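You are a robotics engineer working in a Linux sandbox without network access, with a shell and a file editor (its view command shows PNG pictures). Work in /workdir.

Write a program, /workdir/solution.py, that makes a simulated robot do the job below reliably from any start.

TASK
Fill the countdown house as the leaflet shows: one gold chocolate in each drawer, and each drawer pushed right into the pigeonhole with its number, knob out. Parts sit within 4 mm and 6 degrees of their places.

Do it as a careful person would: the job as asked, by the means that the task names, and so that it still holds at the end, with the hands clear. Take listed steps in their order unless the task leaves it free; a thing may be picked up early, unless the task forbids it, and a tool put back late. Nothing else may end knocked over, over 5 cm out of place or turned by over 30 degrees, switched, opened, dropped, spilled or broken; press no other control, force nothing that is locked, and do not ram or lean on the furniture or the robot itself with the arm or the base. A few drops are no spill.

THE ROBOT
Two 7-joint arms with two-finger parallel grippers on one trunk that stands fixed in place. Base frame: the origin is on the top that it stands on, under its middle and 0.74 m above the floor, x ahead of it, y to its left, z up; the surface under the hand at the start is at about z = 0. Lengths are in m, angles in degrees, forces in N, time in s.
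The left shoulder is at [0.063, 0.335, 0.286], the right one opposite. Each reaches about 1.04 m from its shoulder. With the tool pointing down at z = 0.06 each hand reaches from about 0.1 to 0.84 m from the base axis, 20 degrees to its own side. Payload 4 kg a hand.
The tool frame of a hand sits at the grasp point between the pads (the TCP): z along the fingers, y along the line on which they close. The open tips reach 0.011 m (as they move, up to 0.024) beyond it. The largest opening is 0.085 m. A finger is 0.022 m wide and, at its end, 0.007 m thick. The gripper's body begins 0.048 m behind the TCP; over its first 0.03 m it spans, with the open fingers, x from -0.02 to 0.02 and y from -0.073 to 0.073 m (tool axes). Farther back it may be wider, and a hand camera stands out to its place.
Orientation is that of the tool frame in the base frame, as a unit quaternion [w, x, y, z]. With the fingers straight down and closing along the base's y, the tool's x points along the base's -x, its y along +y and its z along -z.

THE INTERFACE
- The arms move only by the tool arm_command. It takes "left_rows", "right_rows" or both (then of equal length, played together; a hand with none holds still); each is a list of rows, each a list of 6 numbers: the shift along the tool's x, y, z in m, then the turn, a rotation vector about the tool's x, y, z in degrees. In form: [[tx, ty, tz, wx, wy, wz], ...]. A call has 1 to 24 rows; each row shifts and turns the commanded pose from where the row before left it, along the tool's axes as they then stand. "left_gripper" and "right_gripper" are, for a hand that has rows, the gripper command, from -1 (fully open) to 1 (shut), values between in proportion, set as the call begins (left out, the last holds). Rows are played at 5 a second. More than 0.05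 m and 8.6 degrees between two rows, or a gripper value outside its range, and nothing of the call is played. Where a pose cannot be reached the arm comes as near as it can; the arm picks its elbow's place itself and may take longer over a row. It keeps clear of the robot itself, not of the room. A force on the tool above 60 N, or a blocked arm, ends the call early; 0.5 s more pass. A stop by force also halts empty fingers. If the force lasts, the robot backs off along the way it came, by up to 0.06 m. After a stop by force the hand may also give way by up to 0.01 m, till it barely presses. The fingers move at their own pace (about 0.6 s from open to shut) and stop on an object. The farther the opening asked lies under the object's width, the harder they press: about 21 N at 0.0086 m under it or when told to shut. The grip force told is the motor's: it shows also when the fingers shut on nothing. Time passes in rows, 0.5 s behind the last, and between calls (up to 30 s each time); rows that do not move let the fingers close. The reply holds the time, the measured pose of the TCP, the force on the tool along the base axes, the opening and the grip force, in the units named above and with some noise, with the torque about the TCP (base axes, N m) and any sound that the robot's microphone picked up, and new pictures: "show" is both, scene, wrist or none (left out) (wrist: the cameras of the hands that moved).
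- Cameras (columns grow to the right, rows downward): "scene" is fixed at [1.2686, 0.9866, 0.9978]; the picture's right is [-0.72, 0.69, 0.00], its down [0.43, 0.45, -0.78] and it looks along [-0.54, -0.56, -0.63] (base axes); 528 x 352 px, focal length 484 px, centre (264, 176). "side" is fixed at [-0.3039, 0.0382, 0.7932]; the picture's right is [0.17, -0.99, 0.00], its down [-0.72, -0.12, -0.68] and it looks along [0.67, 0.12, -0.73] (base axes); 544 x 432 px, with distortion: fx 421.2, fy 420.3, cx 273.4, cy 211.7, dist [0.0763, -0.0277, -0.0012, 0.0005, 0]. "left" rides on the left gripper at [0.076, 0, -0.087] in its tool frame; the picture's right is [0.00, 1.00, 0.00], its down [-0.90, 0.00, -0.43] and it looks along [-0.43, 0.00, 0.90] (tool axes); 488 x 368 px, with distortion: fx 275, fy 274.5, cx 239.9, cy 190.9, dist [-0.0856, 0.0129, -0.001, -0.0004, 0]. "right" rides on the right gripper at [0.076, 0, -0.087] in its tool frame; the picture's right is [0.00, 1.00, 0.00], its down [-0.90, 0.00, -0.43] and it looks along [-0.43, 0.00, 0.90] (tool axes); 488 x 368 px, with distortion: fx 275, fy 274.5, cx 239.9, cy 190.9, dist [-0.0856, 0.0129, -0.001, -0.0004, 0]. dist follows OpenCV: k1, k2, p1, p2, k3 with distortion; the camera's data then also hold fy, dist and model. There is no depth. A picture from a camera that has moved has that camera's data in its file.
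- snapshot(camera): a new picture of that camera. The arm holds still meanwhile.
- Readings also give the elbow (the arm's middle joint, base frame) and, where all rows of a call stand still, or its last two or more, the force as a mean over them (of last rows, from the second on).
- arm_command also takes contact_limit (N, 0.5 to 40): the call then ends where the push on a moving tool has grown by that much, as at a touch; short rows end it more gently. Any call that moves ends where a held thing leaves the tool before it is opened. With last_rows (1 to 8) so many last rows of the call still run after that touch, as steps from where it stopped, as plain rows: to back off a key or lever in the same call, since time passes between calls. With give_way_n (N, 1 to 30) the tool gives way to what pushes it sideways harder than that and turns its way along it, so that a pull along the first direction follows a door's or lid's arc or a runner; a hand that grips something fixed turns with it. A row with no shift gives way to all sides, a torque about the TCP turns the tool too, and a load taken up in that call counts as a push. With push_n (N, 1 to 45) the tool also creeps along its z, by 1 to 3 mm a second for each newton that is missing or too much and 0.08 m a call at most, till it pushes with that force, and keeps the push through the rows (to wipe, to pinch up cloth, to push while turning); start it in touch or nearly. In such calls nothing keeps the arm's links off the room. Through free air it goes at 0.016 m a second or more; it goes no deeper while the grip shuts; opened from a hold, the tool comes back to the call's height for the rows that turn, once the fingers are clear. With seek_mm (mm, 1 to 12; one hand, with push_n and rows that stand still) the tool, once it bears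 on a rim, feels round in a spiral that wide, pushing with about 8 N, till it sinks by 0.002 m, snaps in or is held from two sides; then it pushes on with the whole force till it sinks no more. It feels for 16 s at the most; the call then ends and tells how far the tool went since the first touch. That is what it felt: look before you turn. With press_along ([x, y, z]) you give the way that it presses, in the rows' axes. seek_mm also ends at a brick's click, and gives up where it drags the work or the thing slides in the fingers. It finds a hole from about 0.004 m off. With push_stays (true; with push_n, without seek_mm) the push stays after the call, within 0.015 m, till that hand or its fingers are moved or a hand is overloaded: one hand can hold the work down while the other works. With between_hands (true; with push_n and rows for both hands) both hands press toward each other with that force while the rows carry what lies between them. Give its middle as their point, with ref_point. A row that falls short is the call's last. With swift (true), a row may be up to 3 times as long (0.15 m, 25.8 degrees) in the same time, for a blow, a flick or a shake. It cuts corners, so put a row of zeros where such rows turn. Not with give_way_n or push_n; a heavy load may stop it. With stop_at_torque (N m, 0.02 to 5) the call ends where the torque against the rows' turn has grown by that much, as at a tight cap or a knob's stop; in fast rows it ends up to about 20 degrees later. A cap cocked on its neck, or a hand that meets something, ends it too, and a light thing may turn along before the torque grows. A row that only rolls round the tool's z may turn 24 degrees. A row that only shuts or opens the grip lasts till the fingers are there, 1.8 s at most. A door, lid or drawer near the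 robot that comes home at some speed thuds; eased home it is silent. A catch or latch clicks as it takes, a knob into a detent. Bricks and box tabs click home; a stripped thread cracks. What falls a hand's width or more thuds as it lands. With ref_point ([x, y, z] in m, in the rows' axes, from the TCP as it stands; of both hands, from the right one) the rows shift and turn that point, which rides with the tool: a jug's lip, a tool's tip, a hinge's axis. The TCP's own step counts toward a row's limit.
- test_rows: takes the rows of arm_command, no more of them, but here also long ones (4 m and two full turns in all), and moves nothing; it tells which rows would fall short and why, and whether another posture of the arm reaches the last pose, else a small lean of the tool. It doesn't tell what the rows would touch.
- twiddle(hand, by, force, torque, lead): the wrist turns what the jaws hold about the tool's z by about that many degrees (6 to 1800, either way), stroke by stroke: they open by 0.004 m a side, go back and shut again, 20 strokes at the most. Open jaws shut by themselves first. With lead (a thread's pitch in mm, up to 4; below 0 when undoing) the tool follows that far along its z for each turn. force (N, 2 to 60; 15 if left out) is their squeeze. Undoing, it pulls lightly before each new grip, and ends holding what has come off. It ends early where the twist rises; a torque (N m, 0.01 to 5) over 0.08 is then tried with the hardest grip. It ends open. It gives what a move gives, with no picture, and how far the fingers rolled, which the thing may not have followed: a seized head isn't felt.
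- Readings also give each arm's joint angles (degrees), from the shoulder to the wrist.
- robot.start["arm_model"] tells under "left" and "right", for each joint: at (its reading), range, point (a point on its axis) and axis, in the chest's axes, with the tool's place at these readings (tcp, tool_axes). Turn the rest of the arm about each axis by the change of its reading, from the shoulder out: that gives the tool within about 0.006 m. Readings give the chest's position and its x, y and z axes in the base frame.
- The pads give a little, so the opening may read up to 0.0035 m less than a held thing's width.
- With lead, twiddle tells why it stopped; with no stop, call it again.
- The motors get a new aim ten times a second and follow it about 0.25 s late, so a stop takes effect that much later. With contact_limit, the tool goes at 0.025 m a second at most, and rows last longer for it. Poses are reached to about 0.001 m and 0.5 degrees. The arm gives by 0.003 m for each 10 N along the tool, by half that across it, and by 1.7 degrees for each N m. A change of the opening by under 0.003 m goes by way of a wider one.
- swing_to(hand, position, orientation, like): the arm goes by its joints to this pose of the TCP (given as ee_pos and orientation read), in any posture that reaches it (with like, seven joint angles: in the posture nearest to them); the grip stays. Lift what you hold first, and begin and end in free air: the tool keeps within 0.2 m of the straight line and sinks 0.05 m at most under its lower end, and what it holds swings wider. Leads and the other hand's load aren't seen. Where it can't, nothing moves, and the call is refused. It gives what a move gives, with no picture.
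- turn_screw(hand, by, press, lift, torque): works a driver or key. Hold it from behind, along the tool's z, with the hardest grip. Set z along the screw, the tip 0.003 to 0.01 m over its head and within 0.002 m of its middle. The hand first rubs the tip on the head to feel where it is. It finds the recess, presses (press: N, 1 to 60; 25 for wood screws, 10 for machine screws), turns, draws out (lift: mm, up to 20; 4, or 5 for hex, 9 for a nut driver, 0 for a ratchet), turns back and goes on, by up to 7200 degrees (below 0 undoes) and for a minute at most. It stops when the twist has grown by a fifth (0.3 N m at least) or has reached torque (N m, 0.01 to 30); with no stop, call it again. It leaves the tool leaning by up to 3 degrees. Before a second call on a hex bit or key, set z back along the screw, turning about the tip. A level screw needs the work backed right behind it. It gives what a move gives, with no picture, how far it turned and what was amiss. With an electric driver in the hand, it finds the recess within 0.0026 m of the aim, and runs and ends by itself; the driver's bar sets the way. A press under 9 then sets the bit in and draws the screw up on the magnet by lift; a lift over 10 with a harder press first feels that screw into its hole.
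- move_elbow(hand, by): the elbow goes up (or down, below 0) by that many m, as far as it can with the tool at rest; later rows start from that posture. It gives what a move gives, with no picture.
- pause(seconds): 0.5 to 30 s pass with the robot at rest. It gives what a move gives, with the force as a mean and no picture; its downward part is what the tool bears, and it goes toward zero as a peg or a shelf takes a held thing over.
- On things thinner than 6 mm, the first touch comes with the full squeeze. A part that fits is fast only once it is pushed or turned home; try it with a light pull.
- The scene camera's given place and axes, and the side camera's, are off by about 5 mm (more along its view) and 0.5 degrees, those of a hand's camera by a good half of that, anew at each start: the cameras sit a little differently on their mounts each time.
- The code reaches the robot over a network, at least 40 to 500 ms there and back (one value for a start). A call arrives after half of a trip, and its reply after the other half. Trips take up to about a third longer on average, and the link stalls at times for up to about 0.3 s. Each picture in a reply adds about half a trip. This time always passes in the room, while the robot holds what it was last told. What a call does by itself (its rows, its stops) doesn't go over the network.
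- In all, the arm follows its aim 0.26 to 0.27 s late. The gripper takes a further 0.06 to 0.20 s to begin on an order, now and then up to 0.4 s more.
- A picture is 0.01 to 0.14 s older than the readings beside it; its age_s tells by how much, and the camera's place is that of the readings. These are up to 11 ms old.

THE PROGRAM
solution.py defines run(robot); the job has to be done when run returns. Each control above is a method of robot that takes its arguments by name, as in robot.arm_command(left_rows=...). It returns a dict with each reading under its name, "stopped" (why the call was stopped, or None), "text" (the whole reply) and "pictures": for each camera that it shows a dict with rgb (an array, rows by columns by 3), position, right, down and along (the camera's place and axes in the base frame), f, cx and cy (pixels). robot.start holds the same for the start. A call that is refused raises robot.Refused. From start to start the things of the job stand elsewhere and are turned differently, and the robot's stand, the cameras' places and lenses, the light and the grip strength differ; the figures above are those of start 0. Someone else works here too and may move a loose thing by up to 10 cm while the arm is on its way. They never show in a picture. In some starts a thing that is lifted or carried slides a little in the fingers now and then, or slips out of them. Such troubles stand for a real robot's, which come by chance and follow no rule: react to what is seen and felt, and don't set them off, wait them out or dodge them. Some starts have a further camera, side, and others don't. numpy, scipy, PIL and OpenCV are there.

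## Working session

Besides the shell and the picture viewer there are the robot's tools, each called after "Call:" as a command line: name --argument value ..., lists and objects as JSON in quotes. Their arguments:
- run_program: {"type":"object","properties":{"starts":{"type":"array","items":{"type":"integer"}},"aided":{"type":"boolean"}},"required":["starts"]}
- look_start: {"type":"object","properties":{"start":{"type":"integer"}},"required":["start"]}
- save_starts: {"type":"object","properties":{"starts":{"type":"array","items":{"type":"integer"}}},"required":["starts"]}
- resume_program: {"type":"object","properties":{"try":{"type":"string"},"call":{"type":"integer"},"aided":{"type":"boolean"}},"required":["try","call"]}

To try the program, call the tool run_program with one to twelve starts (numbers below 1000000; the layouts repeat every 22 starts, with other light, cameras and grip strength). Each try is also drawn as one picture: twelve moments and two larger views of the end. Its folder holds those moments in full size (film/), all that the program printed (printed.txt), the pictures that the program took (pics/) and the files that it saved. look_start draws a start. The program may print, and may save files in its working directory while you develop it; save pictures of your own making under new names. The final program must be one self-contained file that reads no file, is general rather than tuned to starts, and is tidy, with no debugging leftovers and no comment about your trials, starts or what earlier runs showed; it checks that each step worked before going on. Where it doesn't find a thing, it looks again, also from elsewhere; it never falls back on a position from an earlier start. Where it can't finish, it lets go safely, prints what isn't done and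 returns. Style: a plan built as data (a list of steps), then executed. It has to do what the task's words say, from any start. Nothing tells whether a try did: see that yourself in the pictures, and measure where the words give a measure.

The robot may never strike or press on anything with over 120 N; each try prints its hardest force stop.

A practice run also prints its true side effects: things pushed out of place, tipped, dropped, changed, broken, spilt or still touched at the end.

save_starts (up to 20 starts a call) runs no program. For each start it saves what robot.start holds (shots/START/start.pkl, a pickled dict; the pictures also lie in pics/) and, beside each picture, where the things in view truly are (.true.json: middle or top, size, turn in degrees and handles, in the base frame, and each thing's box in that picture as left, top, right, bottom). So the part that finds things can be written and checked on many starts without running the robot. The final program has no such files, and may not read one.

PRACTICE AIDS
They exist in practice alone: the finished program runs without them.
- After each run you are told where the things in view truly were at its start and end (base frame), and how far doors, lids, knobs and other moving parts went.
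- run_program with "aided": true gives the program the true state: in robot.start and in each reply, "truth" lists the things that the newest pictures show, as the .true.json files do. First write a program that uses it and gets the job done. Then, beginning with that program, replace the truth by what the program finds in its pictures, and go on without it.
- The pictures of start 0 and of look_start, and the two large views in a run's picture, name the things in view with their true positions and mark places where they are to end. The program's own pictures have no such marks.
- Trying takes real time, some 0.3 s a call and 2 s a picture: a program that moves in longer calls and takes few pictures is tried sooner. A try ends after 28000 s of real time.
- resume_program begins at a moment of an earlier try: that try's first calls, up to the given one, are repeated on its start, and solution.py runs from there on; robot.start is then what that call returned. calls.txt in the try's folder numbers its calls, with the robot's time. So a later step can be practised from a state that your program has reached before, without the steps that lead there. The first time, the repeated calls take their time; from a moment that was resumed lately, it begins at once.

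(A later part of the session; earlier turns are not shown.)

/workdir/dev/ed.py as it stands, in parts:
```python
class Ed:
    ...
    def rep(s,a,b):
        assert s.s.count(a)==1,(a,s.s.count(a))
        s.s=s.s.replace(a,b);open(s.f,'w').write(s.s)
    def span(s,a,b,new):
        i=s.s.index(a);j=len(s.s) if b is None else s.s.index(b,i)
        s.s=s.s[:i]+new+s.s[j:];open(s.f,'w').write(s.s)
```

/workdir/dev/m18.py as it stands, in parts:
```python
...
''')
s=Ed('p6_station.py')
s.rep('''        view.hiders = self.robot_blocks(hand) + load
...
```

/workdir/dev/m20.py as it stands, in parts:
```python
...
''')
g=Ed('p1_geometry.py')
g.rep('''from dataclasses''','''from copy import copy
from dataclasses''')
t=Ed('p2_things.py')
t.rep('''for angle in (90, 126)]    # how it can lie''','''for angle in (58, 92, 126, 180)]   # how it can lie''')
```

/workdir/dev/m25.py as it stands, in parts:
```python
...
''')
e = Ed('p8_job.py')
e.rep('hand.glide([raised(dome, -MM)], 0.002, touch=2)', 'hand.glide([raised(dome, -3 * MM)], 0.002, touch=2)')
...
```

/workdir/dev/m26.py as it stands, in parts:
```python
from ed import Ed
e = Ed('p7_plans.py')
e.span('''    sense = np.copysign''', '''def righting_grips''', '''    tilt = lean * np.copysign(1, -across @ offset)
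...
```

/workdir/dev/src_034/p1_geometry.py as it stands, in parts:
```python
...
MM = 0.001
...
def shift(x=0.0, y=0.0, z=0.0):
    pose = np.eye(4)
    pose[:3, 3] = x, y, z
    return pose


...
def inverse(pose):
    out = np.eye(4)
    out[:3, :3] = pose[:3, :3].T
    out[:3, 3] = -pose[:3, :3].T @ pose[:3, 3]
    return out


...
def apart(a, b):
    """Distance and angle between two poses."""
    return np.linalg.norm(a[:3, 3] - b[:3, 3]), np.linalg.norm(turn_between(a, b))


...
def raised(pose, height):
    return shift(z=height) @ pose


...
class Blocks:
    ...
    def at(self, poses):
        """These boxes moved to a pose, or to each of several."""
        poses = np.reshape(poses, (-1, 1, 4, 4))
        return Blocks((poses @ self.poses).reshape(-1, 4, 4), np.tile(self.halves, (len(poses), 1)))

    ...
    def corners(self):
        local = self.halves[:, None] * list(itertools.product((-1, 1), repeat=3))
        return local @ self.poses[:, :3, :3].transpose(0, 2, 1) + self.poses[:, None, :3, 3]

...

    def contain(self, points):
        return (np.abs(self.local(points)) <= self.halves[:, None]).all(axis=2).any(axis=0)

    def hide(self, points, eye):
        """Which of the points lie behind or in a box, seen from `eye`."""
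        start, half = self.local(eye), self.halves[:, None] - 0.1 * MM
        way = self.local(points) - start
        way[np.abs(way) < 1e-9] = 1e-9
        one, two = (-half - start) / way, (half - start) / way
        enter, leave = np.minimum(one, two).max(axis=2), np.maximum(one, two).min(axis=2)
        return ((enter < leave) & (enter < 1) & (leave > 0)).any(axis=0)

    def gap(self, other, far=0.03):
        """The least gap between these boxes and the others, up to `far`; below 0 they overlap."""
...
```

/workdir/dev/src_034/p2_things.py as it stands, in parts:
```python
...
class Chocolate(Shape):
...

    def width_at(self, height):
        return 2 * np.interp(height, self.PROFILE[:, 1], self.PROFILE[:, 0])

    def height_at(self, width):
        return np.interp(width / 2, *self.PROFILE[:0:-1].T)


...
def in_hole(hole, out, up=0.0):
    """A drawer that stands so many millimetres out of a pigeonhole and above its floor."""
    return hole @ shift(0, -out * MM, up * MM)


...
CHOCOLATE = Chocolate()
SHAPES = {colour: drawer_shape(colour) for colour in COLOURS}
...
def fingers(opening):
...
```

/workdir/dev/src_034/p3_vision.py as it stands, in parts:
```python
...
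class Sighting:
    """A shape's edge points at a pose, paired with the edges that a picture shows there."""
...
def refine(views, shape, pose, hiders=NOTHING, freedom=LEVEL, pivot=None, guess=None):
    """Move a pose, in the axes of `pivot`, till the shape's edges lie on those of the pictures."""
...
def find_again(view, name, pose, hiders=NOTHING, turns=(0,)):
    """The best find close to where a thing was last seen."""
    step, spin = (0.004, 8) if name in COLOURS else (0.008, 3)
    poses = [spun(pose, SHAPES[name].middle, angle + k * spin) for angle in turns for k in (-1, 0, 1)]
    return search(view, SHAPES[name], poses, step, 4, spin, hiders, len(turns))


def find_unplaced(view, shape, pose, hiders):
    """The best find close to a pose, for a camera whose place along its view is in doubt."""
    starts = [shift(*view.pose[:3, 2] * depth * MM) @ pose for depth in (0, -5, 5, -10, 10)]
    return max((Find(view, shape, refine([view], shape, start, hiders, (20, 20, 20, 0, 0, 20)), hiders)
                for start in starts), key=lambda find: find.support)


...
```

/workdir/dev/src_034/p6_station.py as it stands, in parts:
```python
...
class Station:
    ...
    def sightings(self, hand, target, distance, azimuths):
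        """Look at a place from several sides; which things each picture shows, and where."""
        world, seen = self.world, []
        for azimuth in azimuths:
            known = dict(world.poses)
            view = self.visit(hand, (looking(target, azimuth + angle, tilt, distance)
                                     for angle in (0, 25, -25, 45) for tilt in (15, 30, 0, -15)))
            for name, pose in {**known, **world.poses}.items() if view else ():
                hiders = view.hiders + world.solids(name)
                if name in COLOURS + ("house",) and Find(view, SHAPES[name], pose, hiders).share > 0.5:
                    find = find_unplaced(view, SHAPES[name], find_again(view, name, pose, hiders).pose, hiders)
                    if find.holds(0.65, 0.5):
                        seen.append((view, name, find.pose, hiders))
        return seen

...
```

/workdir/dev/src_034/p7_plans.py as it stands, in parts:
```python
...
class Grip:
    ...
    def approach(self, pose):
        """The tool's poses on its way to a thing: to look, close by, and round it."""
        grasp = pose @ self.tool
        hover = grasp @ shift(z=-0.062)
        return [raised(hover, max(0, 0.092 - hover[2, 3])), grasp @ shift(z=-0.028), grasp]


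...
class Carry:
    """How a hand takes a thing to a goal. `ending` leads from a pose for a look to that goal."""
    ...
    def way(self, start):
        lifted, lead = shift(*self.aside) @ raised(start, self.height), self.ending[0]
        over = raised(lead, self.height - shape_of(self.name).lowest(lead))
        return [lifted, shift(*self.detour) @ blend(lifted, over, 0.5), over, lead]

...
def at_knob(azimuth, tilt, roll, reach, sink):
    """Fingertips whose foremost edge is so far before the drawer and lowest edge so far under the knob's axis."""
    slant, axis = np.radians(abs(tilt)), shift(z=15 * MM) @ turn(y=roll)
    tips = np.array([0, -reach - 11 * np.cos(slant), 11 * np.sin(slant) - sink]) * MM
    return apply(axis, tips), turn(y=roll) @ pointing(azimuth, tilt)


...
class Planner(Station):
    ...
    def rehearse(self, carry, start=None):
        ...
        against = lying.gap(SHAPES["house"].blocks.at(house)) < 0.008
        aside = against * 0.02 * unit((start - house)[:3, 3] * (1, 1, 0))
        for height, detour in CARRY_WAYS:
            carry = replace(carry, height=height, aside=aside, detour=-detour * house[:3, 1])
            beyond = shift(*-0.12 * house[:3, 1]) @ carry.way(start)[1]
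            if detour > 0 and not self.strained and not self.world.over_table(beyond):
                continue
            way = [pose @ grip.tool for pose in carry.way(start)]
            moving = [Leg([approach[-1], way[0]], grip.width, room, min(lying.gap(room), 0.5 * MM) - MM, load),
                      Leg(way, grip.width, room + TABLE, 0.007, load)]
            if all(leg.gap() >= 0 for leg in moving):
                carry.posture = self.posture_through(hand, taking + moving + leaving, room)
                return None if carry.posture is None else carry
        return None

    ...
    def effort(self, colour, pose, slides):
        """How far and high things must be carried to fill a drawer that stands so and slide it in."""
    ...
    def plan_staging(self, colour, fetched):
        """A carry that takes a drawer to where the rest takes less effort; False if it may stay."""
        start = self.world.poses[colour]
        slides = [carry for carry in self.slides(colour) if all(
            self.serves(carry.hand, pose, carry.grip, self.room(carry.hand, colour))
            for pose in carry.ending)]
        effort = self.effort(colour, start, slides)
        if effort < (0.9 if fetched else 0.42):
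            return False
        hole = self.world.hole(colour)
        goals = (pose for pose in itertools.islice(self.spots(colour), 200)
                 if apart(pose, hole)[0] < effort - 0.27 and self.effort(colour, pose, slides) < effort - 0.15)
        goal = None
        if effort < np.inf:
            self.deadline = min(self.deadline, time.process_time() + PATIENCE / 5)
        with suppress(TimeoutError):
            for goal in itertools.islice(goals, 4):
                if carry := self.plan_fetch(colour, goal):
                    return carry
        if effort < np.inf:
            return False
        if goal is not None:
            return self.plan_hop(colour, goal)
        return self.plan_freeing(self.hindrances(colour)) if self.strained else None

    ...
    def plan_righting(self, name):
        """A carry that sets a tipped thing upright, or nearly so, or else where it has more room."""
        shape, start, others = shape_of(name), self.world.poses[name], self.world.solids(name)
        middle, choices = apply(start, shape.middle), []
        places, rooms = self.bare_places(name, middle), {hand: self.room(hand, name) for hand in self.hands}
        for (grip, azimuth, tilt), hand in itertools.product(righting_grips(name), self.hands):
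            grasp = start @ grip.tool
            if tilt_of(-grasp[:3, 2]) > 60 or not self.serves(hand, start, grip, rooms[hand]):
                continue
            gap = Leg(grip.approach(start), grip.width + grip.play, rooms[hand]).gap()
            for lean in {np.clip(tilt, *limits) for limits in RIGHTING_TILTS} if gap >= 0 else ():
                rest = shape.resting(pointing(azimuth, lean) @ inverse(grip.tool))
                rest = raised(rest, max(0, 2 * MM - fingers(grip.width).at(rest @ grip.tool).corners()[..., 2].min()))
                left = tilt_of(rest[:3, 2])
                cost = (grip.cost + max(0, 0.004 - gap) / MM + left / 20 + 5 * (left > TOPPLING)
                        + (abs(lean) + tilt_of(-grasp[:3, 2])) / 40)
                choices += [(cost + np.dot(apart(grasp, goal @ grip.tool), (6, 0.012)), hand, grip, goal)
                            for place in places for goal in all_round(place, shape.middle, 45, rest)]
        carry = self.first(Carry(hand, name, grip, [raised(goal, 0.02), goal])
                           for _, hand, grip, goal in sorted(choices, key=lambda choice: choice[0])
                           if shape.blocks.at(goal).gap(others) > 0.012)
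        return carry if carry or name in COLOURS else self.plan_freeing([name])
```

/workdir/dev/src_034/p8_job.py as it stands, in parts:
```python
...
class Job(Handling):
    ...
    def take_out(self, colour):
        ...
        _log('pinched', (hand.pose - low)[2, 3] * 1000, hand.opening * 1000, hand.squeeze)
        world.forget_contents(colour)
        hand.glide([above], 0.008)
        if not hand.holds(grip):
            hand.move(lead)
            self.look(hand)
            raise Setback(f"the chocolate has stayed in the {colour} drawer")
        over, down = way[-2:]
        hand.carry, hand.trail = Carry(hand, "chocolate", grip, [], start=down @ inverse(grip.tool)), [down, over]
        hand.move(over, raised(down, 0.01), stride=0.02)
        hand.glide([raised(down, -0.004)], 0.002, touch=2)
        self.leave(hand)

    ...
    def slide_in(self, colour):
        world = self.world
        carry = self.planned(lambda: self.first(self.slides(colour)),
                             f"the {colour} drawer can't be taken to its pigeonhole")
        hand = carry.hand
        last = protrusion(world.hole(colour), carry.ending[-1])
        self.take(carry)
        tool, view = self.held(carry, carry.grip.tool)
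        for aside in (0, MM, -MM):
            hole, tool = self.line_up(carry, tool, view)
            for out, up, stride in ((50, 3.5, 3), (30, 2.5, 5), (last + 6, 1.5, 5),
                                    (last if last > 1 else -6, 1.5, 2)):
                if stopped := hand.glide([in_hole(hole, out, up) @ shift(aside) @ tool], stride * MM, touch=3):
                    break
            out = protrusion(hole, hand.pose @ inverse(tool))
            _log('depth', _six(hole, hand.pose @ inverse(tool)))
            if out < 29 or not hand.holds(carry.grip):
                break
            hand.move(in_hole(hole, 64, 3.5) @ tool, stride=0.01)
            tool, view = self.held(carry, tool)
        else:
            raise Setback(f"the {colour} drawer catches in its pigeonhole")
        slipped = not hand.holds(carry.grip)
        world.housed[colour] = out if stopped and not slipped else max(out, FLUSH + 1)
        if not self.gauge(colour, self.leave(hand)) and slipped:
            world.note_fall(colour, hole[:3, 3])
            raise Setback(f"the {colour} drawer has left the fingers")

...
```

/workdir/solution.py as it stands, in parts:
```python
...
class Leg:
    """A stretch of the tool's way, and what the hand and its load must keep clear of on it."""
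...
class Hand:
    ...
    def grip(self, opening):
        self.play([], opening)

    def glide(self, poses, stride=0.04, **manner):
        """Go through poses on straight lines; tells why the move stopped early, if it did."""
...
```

```bash
cd /workdir && cat src/p3_vision.py
```

```text
# ---------------------------------------------------------------- pictures

def camera_pose(picture):
    pose = shift(*picture["position"])
    axes = np.array([picture["right"], picture["down"], picture["along"]], float).T
    pose[:3, :3] = Rotation.from_matrix(axes).as_matrix()
    return pose


class View:
    """A picture and its camera. `mount` corrects the camera's given place."""

    def __init__(self, picture, mount=np.eye(4), opening=None):
        self.given = camera_pose(picture)
        self.pose = self.given @ mount
        self.doubt = 0.008 if opening is None else 0.0      # a fixed camera is placed roughly
        self.focal = np.array([picture["f"], picture.get("fy", picture["f"])], float)
        self.centre = np.array([picture["cx"], picture["cy"]], float)
        self.lens = np.array(picture.get("dist", np.zeros(5)), float)
        self.image = cv2.GaussianBlur(np.asarray(picture["rgb"], np.float32), (0, 0), 0.6)
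        self.hsv = cv2.cvtColor(self.image / 255, cv2.COLOR_RGB2HSV)
        table = self.image[self.matching("table")]
        if len(table) > 5000:
            tint = np.median(table, axis=0)
            self.hsv = cv2.cvtColor(self.image * (TABLE_TINT * tint[1] / tint / 255), cv2.COLOR_RGB2HSV)
        self.cache = {}
        clear = np.zeros(self.image.shape[:2], np.uint8)
        clear[3:-3, 3:-3] = 1
        for corners in fingers(opening).corners() if opening is not None else ():
            pixels = self.pixels(apply(inverse(CAMERA @ mount), corners))
            outline = cv2.convexHull(pixels.round().astype(np.int32))
            cv2.fillConvexPoly(clear, outline, 0)
            cv2.polylines(clear, [outline], True, 0, 9)
        self.clear = clear.astype(np.float32)

    @property
    def eye(self):
        return self.pose[:3, 3]

    def pixels(self, points):
        """Project points given in the camera's axes."""
        flat = np.clip(points[..., :2] / np.maximum(points[..., 2:], 1e-3), -1.4, 1.4)
        x, y = flat[..., 0], flat[..., 1]
        k1, k2, p1, p2, k3 = self.lens
        r2 = x * x + y * y
        gain = 1 + r2 * (k1 + r2 * (k2 + r2 * k3))
        bent = np.stack([x * gain + 2 * p1 * x * y + p2 * (r2 + 2 * x * x),
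                         y * gain + p1 * (r2 + 2 * y * y) + 2 * p2 * x * y], axis=-1)
        return bent * self.focal + self.centre

    def project(self, points):
        return self.pixels(apply(inverse(self.pose), points))

    def at_height(self, pixels, height):
        """Where the rays through these pixels meet a level plane."""
        pixels = (np.reshape(pixels, (-1, 1, 2)) - self.centre) / self.focal
        flat = cv2.undistortPoints(pixels, np.eye(3), self.lens)[:, 0]
        rays = np.c_[flat, np.ones(len(flat))] @ self.pose[:3, :3].T
        return self.eye + rays * ((height - self.eye[2]) / np.minimum(rays[:, 2:], -1e-3))

    def scale(self, point):
        """Pixels per metre at a point."""
        return self.focal[0] / max(apply(inverse(self.pose), point)[2], 0.02)

    @staticmethod
    def read(image, pixels):
        columns = np.clip(np.rint(pixels[..., 0]), 0, image.shape[1] - 1).astype(int)
        rows = np.clip(np.rint(pixels[..., 1]), 0, image.shape[0] - 1).astype(int)
        return image[rows, columns]

    def shows(self, points, hiders=NOTHING):
        """Which of the points lie in the picture, clear of the fingers and of these blocks."""
        return (self.read(self.clear, self.project(points)) > 0) & ~hiders.hide(points, self.eye)

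    def matching(self, name):
        hue, saturation, value = np.moveaxis(self.hsv, -1, 0)
        return np.any([((hue - low) % 360 <= high - low) & (value >= light)
                       & (saturation >= least) & (saturation <= most)
                       for low, high, least, most, light in PAINT[name]], axis=0)

    def paint(self, name):
        if name not in self.cache:
            allowed = self.clear - self.paint("table") if name == "white" else self.clear
            self.cache[name] = allowed * self.matching(name)
        return self.cache[name]

    def patches(self, name, height):
        """Outline, middle and area of each patch of a paint, taken to lie at this height."""
        mask = cv2.morphologyEx(self.paint(name), cv2.MORPH_CLOSE, np.ones((3, 3))).astype(np.uint8)
        for outline in cv2.findContours(mask, cv2.RETR_EXTERNAL, cv2.CHAIN_APPROX_SIMPLE)[0]:
            moments = cv2.moments(cv2.convexHull(outline))
            if moments["m00"] >= 12:
                pixel = np.array([moments["m10"], moments["m01"]]) / moments["m00"]
                middle = self.at_height(pixel, height)[0]
                if np.linalg.norm(middle[:2]) < 1.15:
                    yield outline, middle, cv2.contourArea(outline) / self.scale(middle) ** 2

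    def blobs(self, name, height, least, most):
        """Middles of the patches of a paint with an area in this range, largest first."""
        found = [(area, middle) for _, middle, area in self.patches(name, height) if least <= area <= most]
        return [middle for _, middle in sorted(found, key=lambda blob: -blob[0])]

    def discs(self, name, height, least, most):
        """Middles of the round patches of a paint with a radius in this range, even where they touch."""
        mask, found = np.zeros(self.clear.shape, np.uint8), []
        for outline, _, area in self.patches(name, height):
            single = area < np.pi * most ** 2
            cv2.drawContours(mask, [cv2.convexHull(outline) if single else outline], 0, 1, cv2.FILLED)
        depth = cv2.GaussianBlur(cv2.distanceTransform(mask, cv2.DIST_L2, 5), (0, 0), 0.7)
        peaks = np.argwhere((depth > 1.5) & (depth >= cv2.dilate(depth, np.ones((5, 5)))))
        for row, column in sorted(peaks, key=lambda peak: -depth[tuple(peak)]):
            middle = self.at_height((column, row), height)[0]
            if (least <= (depth[row, column] + 0.5) / self.scale(middle) <= most
                    and all(np.linalg.norm(middle - other) > 2 * least for other in found)):
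                found.append(middle)
        return found

    def edge_maps(self, blur):
        """How strong an edge is at each pixel, for eight directions of its normal."""
        level = max(0, int(round(2 * np.log2(max(blur, 0.7) / 0.7))))
        if level not in self.cache:
            sigma = 0.7 * 2 ** (level / 2)
            smooth = cv2.GaussianBlur(np.sqrt(self.image + 10), (0, 0), sigma)
            gx, gy = (cv2.Sobel(smooth, cv2.CV_32F, *way) * np.float32((sigma + 0.5) / 8)
                      for way in ((1, 0), (0, 1)))
            xx, xy, yy = (np.einsum("ijk,ijk->ij", a, b) for a, b in ((gx, gx), (gx, gy), (gy, gy)))
            across = [np.sqrt(np.abs(xx * np.cos(a) ** 2 + xy * np.sin(2 * a) + yy * np.sin(a) ** 2),
                              dtype=np.float32) for a in np.arange(8) * np.pi / 8]
            maps = np.maximum(np.array(across) - np.roll(across, 4, axis=0), 0)
            self.cache[level] = maps / (maps + 0.8) * self.clear
        return self.cache[level]

    def edge_strengths(self, pixels, normals, blur):
        maps = self.edge_maps(blur)
        way = np.rint(np.arctan2(normals[:, 1], normals[:, 0]) / np.pi * 8).astype(int) % 8
        pixels = np.clip(np.rint(pixels), 0, (maps.shape[2] - 1, maps.shape[1] - 1)).astype(int)
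        return maps[way, pixels[..., 1], pixels[..., 0]]

    def normals(self, points, ways):
        pixels = self.project(points)
        along = unit(self.project(points + ways * MM) - pixels)
        return pixels, along[:, ::-1] * (1, -1)

    def nearest_edges(self, pixels, normals, reach):
        """The offset along each normal to a strong edge close by, and that edge's strength."""
        offsets = np.arange(-reach - 1, reach + 1.01, 0.25)
        profile = 0
        for aside in (-1.5, 0, 1.5):
            line = (pixels + normals[:, ::-1] * (aside, -aside))[:, None]
            line = (line + normals[:, None] * offsets[:, None]).astype(np.float32)
            profile = profile + cv2.remap(self.image, line[..., 0], line[..., 1], cv2.INTER_CUBIC,
                                          borderMode=cv2.BORDER_REPLICATE) / 3
        slope = np.linalg.norm(profile[:, 4:] - profile[:, :-4], axis=-1)
        before, here, after, offsets = slope[:, :-2], slope[:, 1:-1], slope[:, 2:], offsets[3:-3]
        merit = ((here >= before) & (here > after)) * here * np.exp(-(offsets / reach) ** 2)
        best = np.arange(len(merit)), merit.argmax(axis=1)
        bend = np.minimum(before[best] - 2 * here[best] + after[best], -1e-6)
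        found = offsets[best[1]] + 0.125 * np.clip((before[best] - after[best]) / bend, -1, 1)
        return found, here[best] * (merit[best] > 0)


# ---------------------------------------------------------------- fitting shapes to pictures

LEVEL = (20, 20, 0, 0, 0, 20)       # how freely a pose may change, in mm and degrees
FREE = (20,) * 6
SNUG = (1.5, 1.5, 1.5, 0.15, 0.15, 0.15)
FAINT = 4.0                         # the weakest edge that counts, in grey levels per pixel


class Sighting:
    """A shape's edge points at a pose, paired with the edges that a picture shows there."""

    def __init__(self, view, shape, pose, reach, hiders=NOTHING):
        points, ways = shape.edges(apply(inverse(pose), view.eye))
        seen = view.shows(apply(pose, points), hiders)
        self.view, self.points, self.share = view, points[seen], seen.mean()
        self.pixels = self.normals = np.zeros((0, 2))
        self.offsets = self.weights = np.zeros(0)
        self.length = 5 * MM * np.linalg.norm(np.cross(
            ways[seen], unit(apply(inverse(pose), view.eye) - self.points)), axis=1).sum()
        if seen.any():
            self.pixels, self.normals = view.normals(apply(pose, self.points),
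                                                     ways[seen] @ pose[:3, :3].T)
            self.offsets, strength = view.nearest_edges(self.pixels, self.normals, reach)
            self.weights = (strength > FAINT) * np.minimum(strength / 20, 1)

    def misfit(self, pose, camera):
        pixels = self.view.pixels(apply(inverse(camera) @ pose, self.points))
        return (((pixels - self.pixels) * self.normals).sum(axis=1) - self.offsets) * self.weights

    def support(self):
        """The share of the edge points in sight that have an edge right at them."""
        return ((np.abs(self.offsets) < 1.0) & (self.weights > 0)).sum() / max(len(self.points), 8)


def solve(misfit, values, freedom):
    """Robust least squares; `freedom` tells how far from zero each value is likely to be."""
    values, freedom = np.array(values, float), np.array(freedom, float)
    free = np.flatnonzero(freedom)
    errors = misfit(values)
    slopes = np.array([(misfit(values + step) - errors) / 0.01
                       for step in np.eye(len(values))[free] * 0.01]).T
    prior, change = 1 / freedom[free] ** 2, np.zeros(len(free))
    for width in (3.0, 1.5, 0.8, 0.5, 0.5):
        weighted = slopes.T / (1 + ((errors + slopes @ change) / width) ** 2)
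        change = -np.linalg.solve(weighted @ slopes + np.diag(prior),
                                  weighted @ errors + prior * values[free])
    values[free] += change
    return values


def refine(views, shape, pose, hiders=NOTHING, freedom=LEVEL, pivot=None, guess=None):
    """Move a pose, in the axes of `pivot`, till the shape's edges lie on those of the pictures."""
    pivot = shift(*pose[:3, 3]) if pivot is None else pivot

    def moved(six):
        return pivot @ nudge(six) @ inverse(pivot) @ pose

    def misfit(six):
        return np.concatenate([sighting.misfit(moved(six), sighting.view.pose) for sighting in sightings])

    six = np.zeros(6) if guess is None else six_of(inverse(pivot) @ guess @ inverse(pose) @ pivot)
    for reach in (3, 2, 1.5, 1.5):
        sightings = [Sighting(view, shape, moved(six), reach, hiders) for view in views]
        if sum(len(sighting.points) for sighting in sightings) < 8:
            break
        six = solve(misfit, six, freedom)
    return moved(six)


def paint_counts(view, shape, pose, moves, hiders=NOTHING):
    """For each paint of a shape and each move of it, how many points have it and how many show."""
    counts = []
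    for name, points in shape.paints(apply(inverse(pose), view.eye)):
        points = apply(pose, points)
        pixels = view.project(points[~hiders.hide(points, view.eye)] + moves[:, None])
        counts.append([view.read(image, pixels).sum(axis=1) for image in (view.paint(name), view.clear)])
    return np.swapaxes(counts, 0, 1)


def paint_merit(hits, seen):
    shares = (hits + 1) / (seen + 2.5)
    return 0.7 * shares[0] + 0.3 * shares[1:].sum(axis=0)


def best_move(view, shape, pose, step, count, hiders=NOTHING, plane=np.eye(4), paint=1.4):
    """Slide a pose over a grid in the x and y of `plane`; the best score and the pose that has it."""
    moves = grid(*[np.arange(-count, count + 1) * step / MM] * 2, (0,)) @ plane[:3, :3].T
    points, ways = shape.edges(apply(inverse(pose), view.eye))
    thin = max(1, len(points) // 70)
    points, ways = apply(pose, points[::thin]), ways[::thin] @ pose[:3, :3].T
    strengths = view.edge_strengths(view.project(points + moves[:, None]), view.normals(points, ways)[1],
                                    0.45 * step * view.scale(pose[:3, 3]))
    scores = (2 * strengths.mean(axis=1)
              + paint * paint_merit(*paint_counts(view, shape, pose, moves, hiders)))
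    return scores.max(), shift(*moves[scores.argmax()]) @ pose


class Find:
    """A pose of a shape, and how well a picture bears it out."""

    def __init__(self, view, shape, pose, hiders=NOTHING):
        sighting = Sighting(view, shape, pose, 1.5, hiders)
        self.pose, self.share, self.support = pose, sighting.share, sighting.support()
        hits, seen = paint_counts(view, shape, pose, np.zeros((1, 3)), hiders)[..., 0]
        self.paint = hits.sum() / max(seen.sum(), 4)
        self.merit = self.support + paint_merit(hits, seen)
        # between slants, the pose counts for more that accounts for more of the edges
        self.weight = ((2 * self.support - 1) * sighting.length / 0.3
                       + 2 * paint_merit(hits, seen) + 0.1 * pose[2, 2])

    def holds(self, support=0.65, share=0.6):
        return self.support >= support and self.share >= share and self.paint >= 0.55


def search(view, shape, poses, step, count, spin, hiders=NOTHING, keep=4):
    """The best find near any of these poses, which lie `spin` degrees apart."""
    rough = sorted((best_move(view, shape, pose, step, count, hiders) for pose in poses),
                   key=lambda tried: -tried[0])
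    kept = []
    for _, pose in rough:
        if len(kept) < keep and all(apart(pose, other)[1] > 2.5 * spin for other in kept):
            kept.append(pose)
    finds = []
    for pose in kept:
        for part in (0.4, 0.16):
            pose = max((best_move(view, shape, spun(pose, shape.middle, k * part * spin), part * step,
                                  2, hiders) for k in (-1, 0, 1)), key=lambda tried: tried[0])[1]
        finds.append(Find(view, shape, refine([view], shape, pose, hiders), hiders))
    return max(finds, key=lambda find: find.merit)


def all_round(place, middle, spin, rest=np.eye(4)):
    """Poses that put the point `middle` of a thing resting so over a place, at every yaw."""
    x, y, _ = apply(rest, middle)
    return [on_table(*place[:2], yaw) @ shift(-x, -y) @ rest for yaw in range(0, 360, spin)]


def best_of(finds, *limits):
    finds = [find for find in finds if find.holds(*limits)]
    return max(finds, key=lambda find: find.merit) if finds else None


# The height and area of a large thing's red patch, and the point of the thing below it.
LANDMARKS = {"house": (0.17, 0.0035, 0.05, (0, -0.018, 0)),
             "leaflet": (0.03, 0.0008, 0.008, (0.145, 0.018, 0))}


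def find_landmark(view, name, hiders=NOTHING):
    height, least, most, middle = LANDMARKS[name]
    finds = [search(view, SHAPES[name], all_round(place, middle, 6), 0.011, 6, 6, hiders)
             for place in view.blobs("red", height, least, most)[:4]]
    return best_of(finds, 0.5, 0.45)


def find_drawer(view, colour, hiders):
    finds = [search(view, SHAPES[colour], all_round(place, DRAWER.middle, 10), 0.004, 3, 10, hiders)
             for place in view.blobs(colour, 0.024, 0.0005, 0.008)[:3]
             if not hiders.hide(place, view.eye)[0]]
    return best_of(finds)


def poses_within(outlines, place):
    """Poses of a drawer, at any slant, whose outlines in some views are much like these."""
    ways, random = CHOCOLATE.CIRCLE[::2, :2], np.random.default_rng(0)
    corners = grid((-24.8, 24.8), (0, 56.9), (0, 38)) - DRAWER.middle

    def misfit(turns, middles):
        points = middles[:, None] + corners @ turns.as_matrix().transpose(0, 2, 1)
        return np.hstack([(view.project(points) @ ways.T).max(axis=1) - (outline[:, 0] @ ways.T).max(axis=0)
                          for view, outline in outlines.items()]) - 0.5

    around = misfit(Rotation.identity(4), place + np.eye(4, 3) * MM)
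    moves = np.linalg.pinv(around[:3] - around[3]) * MM

    def fitted(turns, middles):
        for _ in range(3):
            middles = middles - misfit(turns, middles) @ moves
        return turns, middles, np.abs(misfit(turns, middles)).mean(axis=1)

    turns, middles, errors = fitted(Rotation.from_quat(random.normal(size=(3000, 4))), place[None])
    kept, quaternions = [], turns.as_quat()
    for index in np.argsort(errors)[:600]:
        if len(kept) < 48 and (np.abs(quaternions[kept] @ quaternions[index]) < 0.98).all():
            kept.append(index)
    for spread in (6, 3, 2, 1):
        kept = np.repeat(kept, 20)
        changes = random.normal(0, spread, (len(kept), 3)) * (np.arange(len(kept)) % 20 > 0)[:, None]
        turns, middles, errors = fitted(Rotation.from_rotvec(changes, degrees=True) * turns[kept],
                                        middles[kept])
        kept = errors.reshape(-1, 20).argmin(axis=1) + np.arange(0, len(kept), 20)
    return [shift(*middles[index]) @ turn(*turns[int(index)].as_rotvec(degrees=True))
            @ shift(*-DRAWER.middle) for index in kept]


def find_fallen(views, colour, place, hiders, guesses):
    """The pose of a drawer that may lie, lean or stand on something about a place, or None."""
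    shape, outlines, poses = SHAPES[colour], {}, list(guesses)
    for view in views:
        patches = [(area, outline) for outline, middle, area in view.patches(colour, place[2])
                   if area > 0.0006 and np.linalg.norm(middle - place) < 0.06
                   and not hiders.hide(middle, view.eye)[0]]
        if patches:
            outlines[view] = max(patches, key=lambda patch: patch[0])[1]
            poses += poses_within({view: outlines[view]}, place)[:12] if len(views) > 1 else []
    if not outlines:
        return None
    poses += poses_within(outlines, place)

    def fitted(pose):
        pose = refine(views, shape, pose, hiders, FREE, pose @ shift(*shape.middle))
        finds = [Find(view, shape, refine([view], shape, pose, hiders, (1, 1, 1, 0, 0, 0)), hiders)
                 for view in outlines]
        return sum(find.weight for find in finds) - 9 * (shape.lowest(pose) < -0.006), pose, finds

    for keep in (4, 2, 1):
        best = sorted(map(fitted, poses), key=lambda fit: -fit[0])[:keep]
        poses = [pose for _, pose, _ in best]
        poses += [spun(pose, shape.middle, angle, axis) for pose in poses for angle in (7, -7, 180)
                  for axis in pose[:3, :3].T]
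    _, pose, finds = best[0]
    if tilt_of(pose[:3, 2]) < 4 and abs((apply(pose, shape.middle) - shape.middle)[2]) < 3 * MM:
        pose = levelled(pose, shape.middle)
    return pose if best_of(finds, 0.7, 0.5) else None


def find_lying(view, shape, pose, hiders):
    """A thing that isn't upright, close to where it was last seen."""
    guesses = pose, best_move(view, shape, pose, 0.002, 4, hiders)[1]
    return max((Find(view, shape, refine([view], shape, pose, hiders, (4, 4, 1, 1, 1, 2),
                                         shift(*apply(pose, shape.middle)), guess), hiders)
                for guess in guesses), key=lambda find: find.merit)


def find_again(view, name, pose, hiders=NOTHING, turns=(0,)):
    """The best find close to where a thing was last seen."""
    step, spin = (0.004, 8) if name in COLOURS else (0.008, 3)
    poses = [spun(pose, SHAPES[name].middle, angle + k * spin) for angle in turns for k in (-1, 0, 1)]
    return search(view, SHAPES[name], poses, step, 4, spin, hiders, len(turns))


def find_unplaced(view, shape, pose, hiders):
    """The best find close to a pose, for a camera whose place along its view is in doubt."""
    starts = [shift(*view.pose[:3, 2] * depth * MM) @ pose for depth in (0, -5, 5, -10, 10)]
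    return max((Find(view, shape, refine([view], shape, start, hiders, (20, 20, 20, 0, 0, 20)), hiders)
                for start in starts), key=lambda find: find.support)


def find_held(view, shape, pose, tool):
    """A thing in the fingers, which may have slid and turned a little between the pads."""
    pads = tool @ shift(z=0.015) @ turn(x=90)
    freedom, angles = (4, 4, 2, 3, 3, 6), range(-12, 13, 3)
    if shape is CHOCOLATE:
        freedom, angles = (2.5, 2.5, 1, 0, 0, 0), (0,)
    rough = sorted((best_move(view, shape, pads @ turn(z=angle) @ inverse(pads) @ pose, 0.0015, 4,
                              plane=pads, paint=0) for angle in angles), key=lambda tried: -tried[0])
    finds = [Find(view, shape, refine([view], shape, pose, NOTHING, freedom, pads, guess))
             for guess in [pose] + [guess for _, guess in rough[:4]]]
    return max(finds, key=lambda find: find.support - np.dot(apart(find.pose, pose), (8, 0.004)))


def find_chocolate(view, place, hiders):
    """The chocolate over a place: upright, unless a close picture fits it far better lying."""
    pose = best_move(view, CHOCOLATE, shift(*place), 0.0015, 4, hiders)[1]
    finds = [Find(view, CHOCOLATE, refine([view], CHOCOLATE, pose, hiders, (20, 20, 0, 0, 0, 0)), hiders)]
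    if finds[0].support < 0.88 and finds[0].share > 0.9 and view.scale(place) > 1100:
        finds += [search(view, CHOCOLATE, all_round(place, CHOCOLATE.middle, 20, raised(rest, place[2])),
                         0.0015, 3, 20, hiders, 3) for rest in TIPPED_CHOCOLATE[1:3]]
    return max(finds, key=lambda find: find.support + 0.1 * (find is finds[0]))


def find_tipped(views, last, hiders):
    """The pose of a chocolate that may have tipped, from several close pictures of it, or None."""
    place, floor = apply(last, CHOCOLATE.middle), TRAY_FLOOR * (CHOCOLATE.lowest(last) > TRAY_FLOOR / 2)

    def fitted(pose):
        pose = np.median([best_move(view, CHOCOLATE, raised(pose, floor), 0.002, 5, hiders)[1]
                          for view in views], axis=0)
        for _ in range(2):
            pose = refine(views, CHOCOLATE, pose, hiders, (20, 20, 3, 0, 0, 20 * (abs(pose[2, 2]) < 0.99)),
                          shift(*apply(pose, CHOCOLATE.middle)))
        return pose, [Sighting(view, CHOCOLATE, refine([view], CHOCOLATE, pose, hiders, (0.5,) * 3 + (0,) * 3),
                               1.5, hiders) for view in views]

    def explained(fit):
        return sum((sighting.support() - 0.55) * len(sighting.points) for sighting in fit[1])

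    pose, sightings = standing = fitted(shift(*place[:2]))
    if np.median([sighting.support() for sighting in sightings]) < 0.9 or abs(pose[2, 3] - floor) > 2.5 * MM:
        pose, sightings = max([standing] + [fitted(pose) for rest in TIPPED_CHOCOLATE for pose in all_round(
            place, CHOCOLATE.middle, 24, rest)], key=explained)
    return CHOCOLATE.resting(pose, floor) if explained((pose, sightings)) > 3 * len(views) else None


class Contents:
    """What a picture shows in a drawer: a chocolate glints, and its outline tells its place."""

    def __init__(self, view, drawer, hiders=NOTHING):
        window = view.clear.copy()
        for height in (35, 41):
            mouth = view.project(grid((-20.5, 20.5), (4.5, 52.5), (height,), drawer))[[0, 1, 3, 2]]
            window *= cv2.fillConvexPoly(np.zeros_like(window), mouth.round().astype(np.int32), 1)

        def shown(points):
            return view.read(window, view.project(points)) * ~hiders.hide(points, view.eye).reshape(
                points.shape[:-1])

        middle = drawer @ CHOCOLATE_PLACE
        moves = grid(np.arange(-10, 10.1), np.arange(-13, 13.1), (0,)) @ drawer[:3, :3].T
        domes = apply(middle, UP * 0.018) + moves
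        self.share = shown(domes).mean()
        shade = np.log(view.image[..., 1] + 25)
        size = 2 * int(0.006 * view.scale(drawer[:3, 3])) + 1
        glints = cv2.morphologyEx(shade, cv2.MORPH_TOPHAT, np.ones((size, size))) * window
        self.glint = glints.max()
        spot = view.at_height(cv2.minMaxLoc(glints)[3], domes[0, 2])
        moves = moves[np.argsort(np.linalg.norm(domes - spot, axis=1))[:200]]
        points, ways = CHOCOLATE.edges(apply(inverse(middle), view.eye))
        points = apply(middle, points)
        normals = view.normals(points, ways @ drawer[:3, :3].T)[1]
        seen = shown(points + moves[:, None])
        strengths = view.edge_strengths(view.project(points + moves[:, None]), normals, 0.7)
        scores = (strengths * seen).sum(axis=1) / (seen.sum(axis=1) + 4)
        self.outline = scores.max()
        self.pose = inverse(drawer) @ shift(*moves[scores >= 0.95 * scores.max()].mean(axis=0)) @ middle
        slant = tilt_of(unit(view.eye - middle[:3, 3]))
        self.doubt = (1 + (slant / 15) ** 2) / view.scale(middle[:3, 3]) / max(self.share, 0.1) ** 2
        self.full = self.share > 0.6 and self.glint > 0.7 and self.outline > 0.26
        self.empty = self.share > 0.9 and self.glint < 0.5


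def find_chocolates(view, hiders=NOTHING):
    """Poses of the loose chocolates in sight, on the tray or on the table."""
    poses = []
    for place in view.discs("gold", 0.014, 0.008, 0.015):
        around = view.project(grid((-20, 0, 20), (-20, 0, 20), (0,)) + place * (1, 1, 0))
        white, table = (view.read(view.paint(name), around).sum() for name in ("white", "table"))
        if white + table >= 3 and not hiders.hide(place, view.eye)[0]:
            find = find_chocolate(view, np.r_[place[:2], TRAY_FLOOR * (white >= table)], hiders)
            if find.holds(0.6, 0.7):
                poses.append(find.pose)
    return poses


def find_protrusion(view, colour, house, hiders=NOTHING):
    """By how many millimetres a drawer stands out of its pigeonhole; None if it isn't seen there."""
    hole, hiders = house @ pigeonhole(colour), hiders + SHAPES["house"].blocks.at(house)
    finds = {out: Find(view, SHAPES[colour], in_hole(hole, out), hiders) for out in range(-1, 42)}
    out = max(finds, key=lambda out: finds[out].merit)
    return out if finds[out].holds(0.6, 0.1) else None


def calibrate(seen):
    """A hand camera's place on its mount, from (view, name, pose, hiders) of things on the table."""
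    start = {name: levelled(pose) for _, name, pose, _ in seen}
    copies = {view: copy(view) for view, *_ in seen}
    views = list(copies.values())
    seen = [(copies[view], name, pose, hiders) for view, name, pose, hiders in seen
            if np.less(apart(pose, start[name]), (0.025, 8)).all()]
    freedom = (4, 4, 8, 0.4, 0.4, 0.4) + (1, 1, 1, 0.1, 0.1, 0.1) * len(views) + LEVEL * len(start)
    values = np.zeros(len(freedom))

    def placed(values):
        mount, *moves = map(nudge, values.reshape(-1, 6))
        return ({view: view.given @ mount @ move for view, move in zip(views, moves)},
                {name: start[name] @ move for name, move in zip(start, moves[len(views):])})

    def misfit(values):
        cameras, poses = placed(values)
        return np.concatenate([sighting.misfit(poses[name], cameras[sighting.view])
                               for name, sighting in sightings])

    for _ in range(3):
        sightings = [(name, Sighting(view, SHAPES[name], pose, 1.5, hiders))
                     for view, name, pose, hiders in seen]
        values = solve(misfit, solve(misfit, values, freedom), freedom)
        cameras, poses = placed(values)
        for view in views:
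            view.pose = cameras[view]
        seen = [(view, name, poses[name], hiders) for view, name, _, hiders in seen]
    return nudge(values[:6])
```

```bash
cd /workdir/dev && cat > m27.py <<'EOF'
from ed import Ed
e = Ed('p1_geometry.py')
e.span('    def contain(', '    def hide(', '')
e = Ed('p2_things.py')
e.span('    def width_at(', '    def height_at(', '')
e = Ed('p3_vision.py')
e.rep('''        return pose, [Sighting(view, CHOCOLATE, refine([view], CHOCOLATE, pose, hiders, (0.5,) * 3 + (0,) * 3),
                               1.5, hiders) for view in views]
''', '''        closest = {view: refine([view], CHOCOLATE, pose, hiders, (0.5, 0.5, 0.5, 0, 0, 0)) for view in views}
        return pose, [Sighting(view, CHOCOLATE, closest[view], 1.5, hiders) for view in views]
''')
e = Ed('p6_station.py')
e.rep('''                    find = find_unplaced(view, SHAPES[name], find_again(view, name, pose, hiders).pose, hiders)
''', '''                    rough = find_again(view, name, pose, hiders).pose
                    find = find_unplaced(view, SHAPES[name], rough, hiders)
''')
e = Ed('p7_plans.py')
e.rep('''"""Fingertips whose foremost edge is so far before the drawer and lowest edge so far under the knob's axis."""''',
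      '''"""Fingertips that end so far before the drawer and so far under the knob's axis."""''')
e.rep('''            moving = [Leg([approach[-1], way[0]], grip.width, room, min(lying.gap(room), 0.5 * MM) - MM, load),
''', '''            margin = min(lying.gap(room), 0.5 * MM) - MM
            moving = [Leg([approach[-1], way[0]], grip.width, room, margin, load),
''')
e.rep('''                 if apart(pose, hole)[0] < effort - 0.27 and self.effort(colour, pose, slides) < effort - 0.15)
''', '''                 if apart(pose, hole)[0] < effort - 0.27
                 and self.effort(colour, pose, slides) < effort - 0.15)
''')
e.rep('''                rest = raised(rest, max(0, 2 * MM - fingers(grip.width).at(rest @ grip.tool).corners()[..., 2].min()))
''', '''                tips = fingers(grip.width).at(rest @ grip.tool).corners()[..., 2].min()
                rest = raised(rest, max(0, 2 * MM - tips))
''')
e = Ed('p8_job.py')
e.rep('''        hand.carry, hand.trail = Carry(hand, "chocolate", grip, [], start=down @ inverse(grip.tool)), [down, over]
''', '''        hand.carry = Carry(hand, "chocolate", grip, [], start=down @ inverse(grip.tool))
        hand.trail = [down, over]
''')
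e.rep('''                if stopped := hand.glide([in_hole(hole, out, up) @ shift(aside) @ tool], stride * MM, touch=3):
''', '''                aim = in_hole(hole, out, up) @ shift(aside) @ tool
                if stopped := hand.glide([aim], stride * MM, touch=3):
''')
EOF
PYTHONPATH=. python m27.py && cd .. && dev/clean.sh && awk 'length>110{print FILENAME": "FNR": "length}' solution.py; diff -r dev/src_034 src | grep -c '^[<>]'; python -c "
import importlib.util,sys
s=importlib.util.spec_from_file_location('solution','/workdir/solution.py');m=importlib.util.module_from_spec(s);sys.modules['solution']=m;s.loader.exec_module(m);print(len(m.PLAN))"; cp -r src dev/src_035; cp solution.py dev/clean_035.py; md5sum solution.py
```

```text
2530 solution.py
30
66
30ac6b6bdbc345819eea1cb6277c1908  solution.py
```

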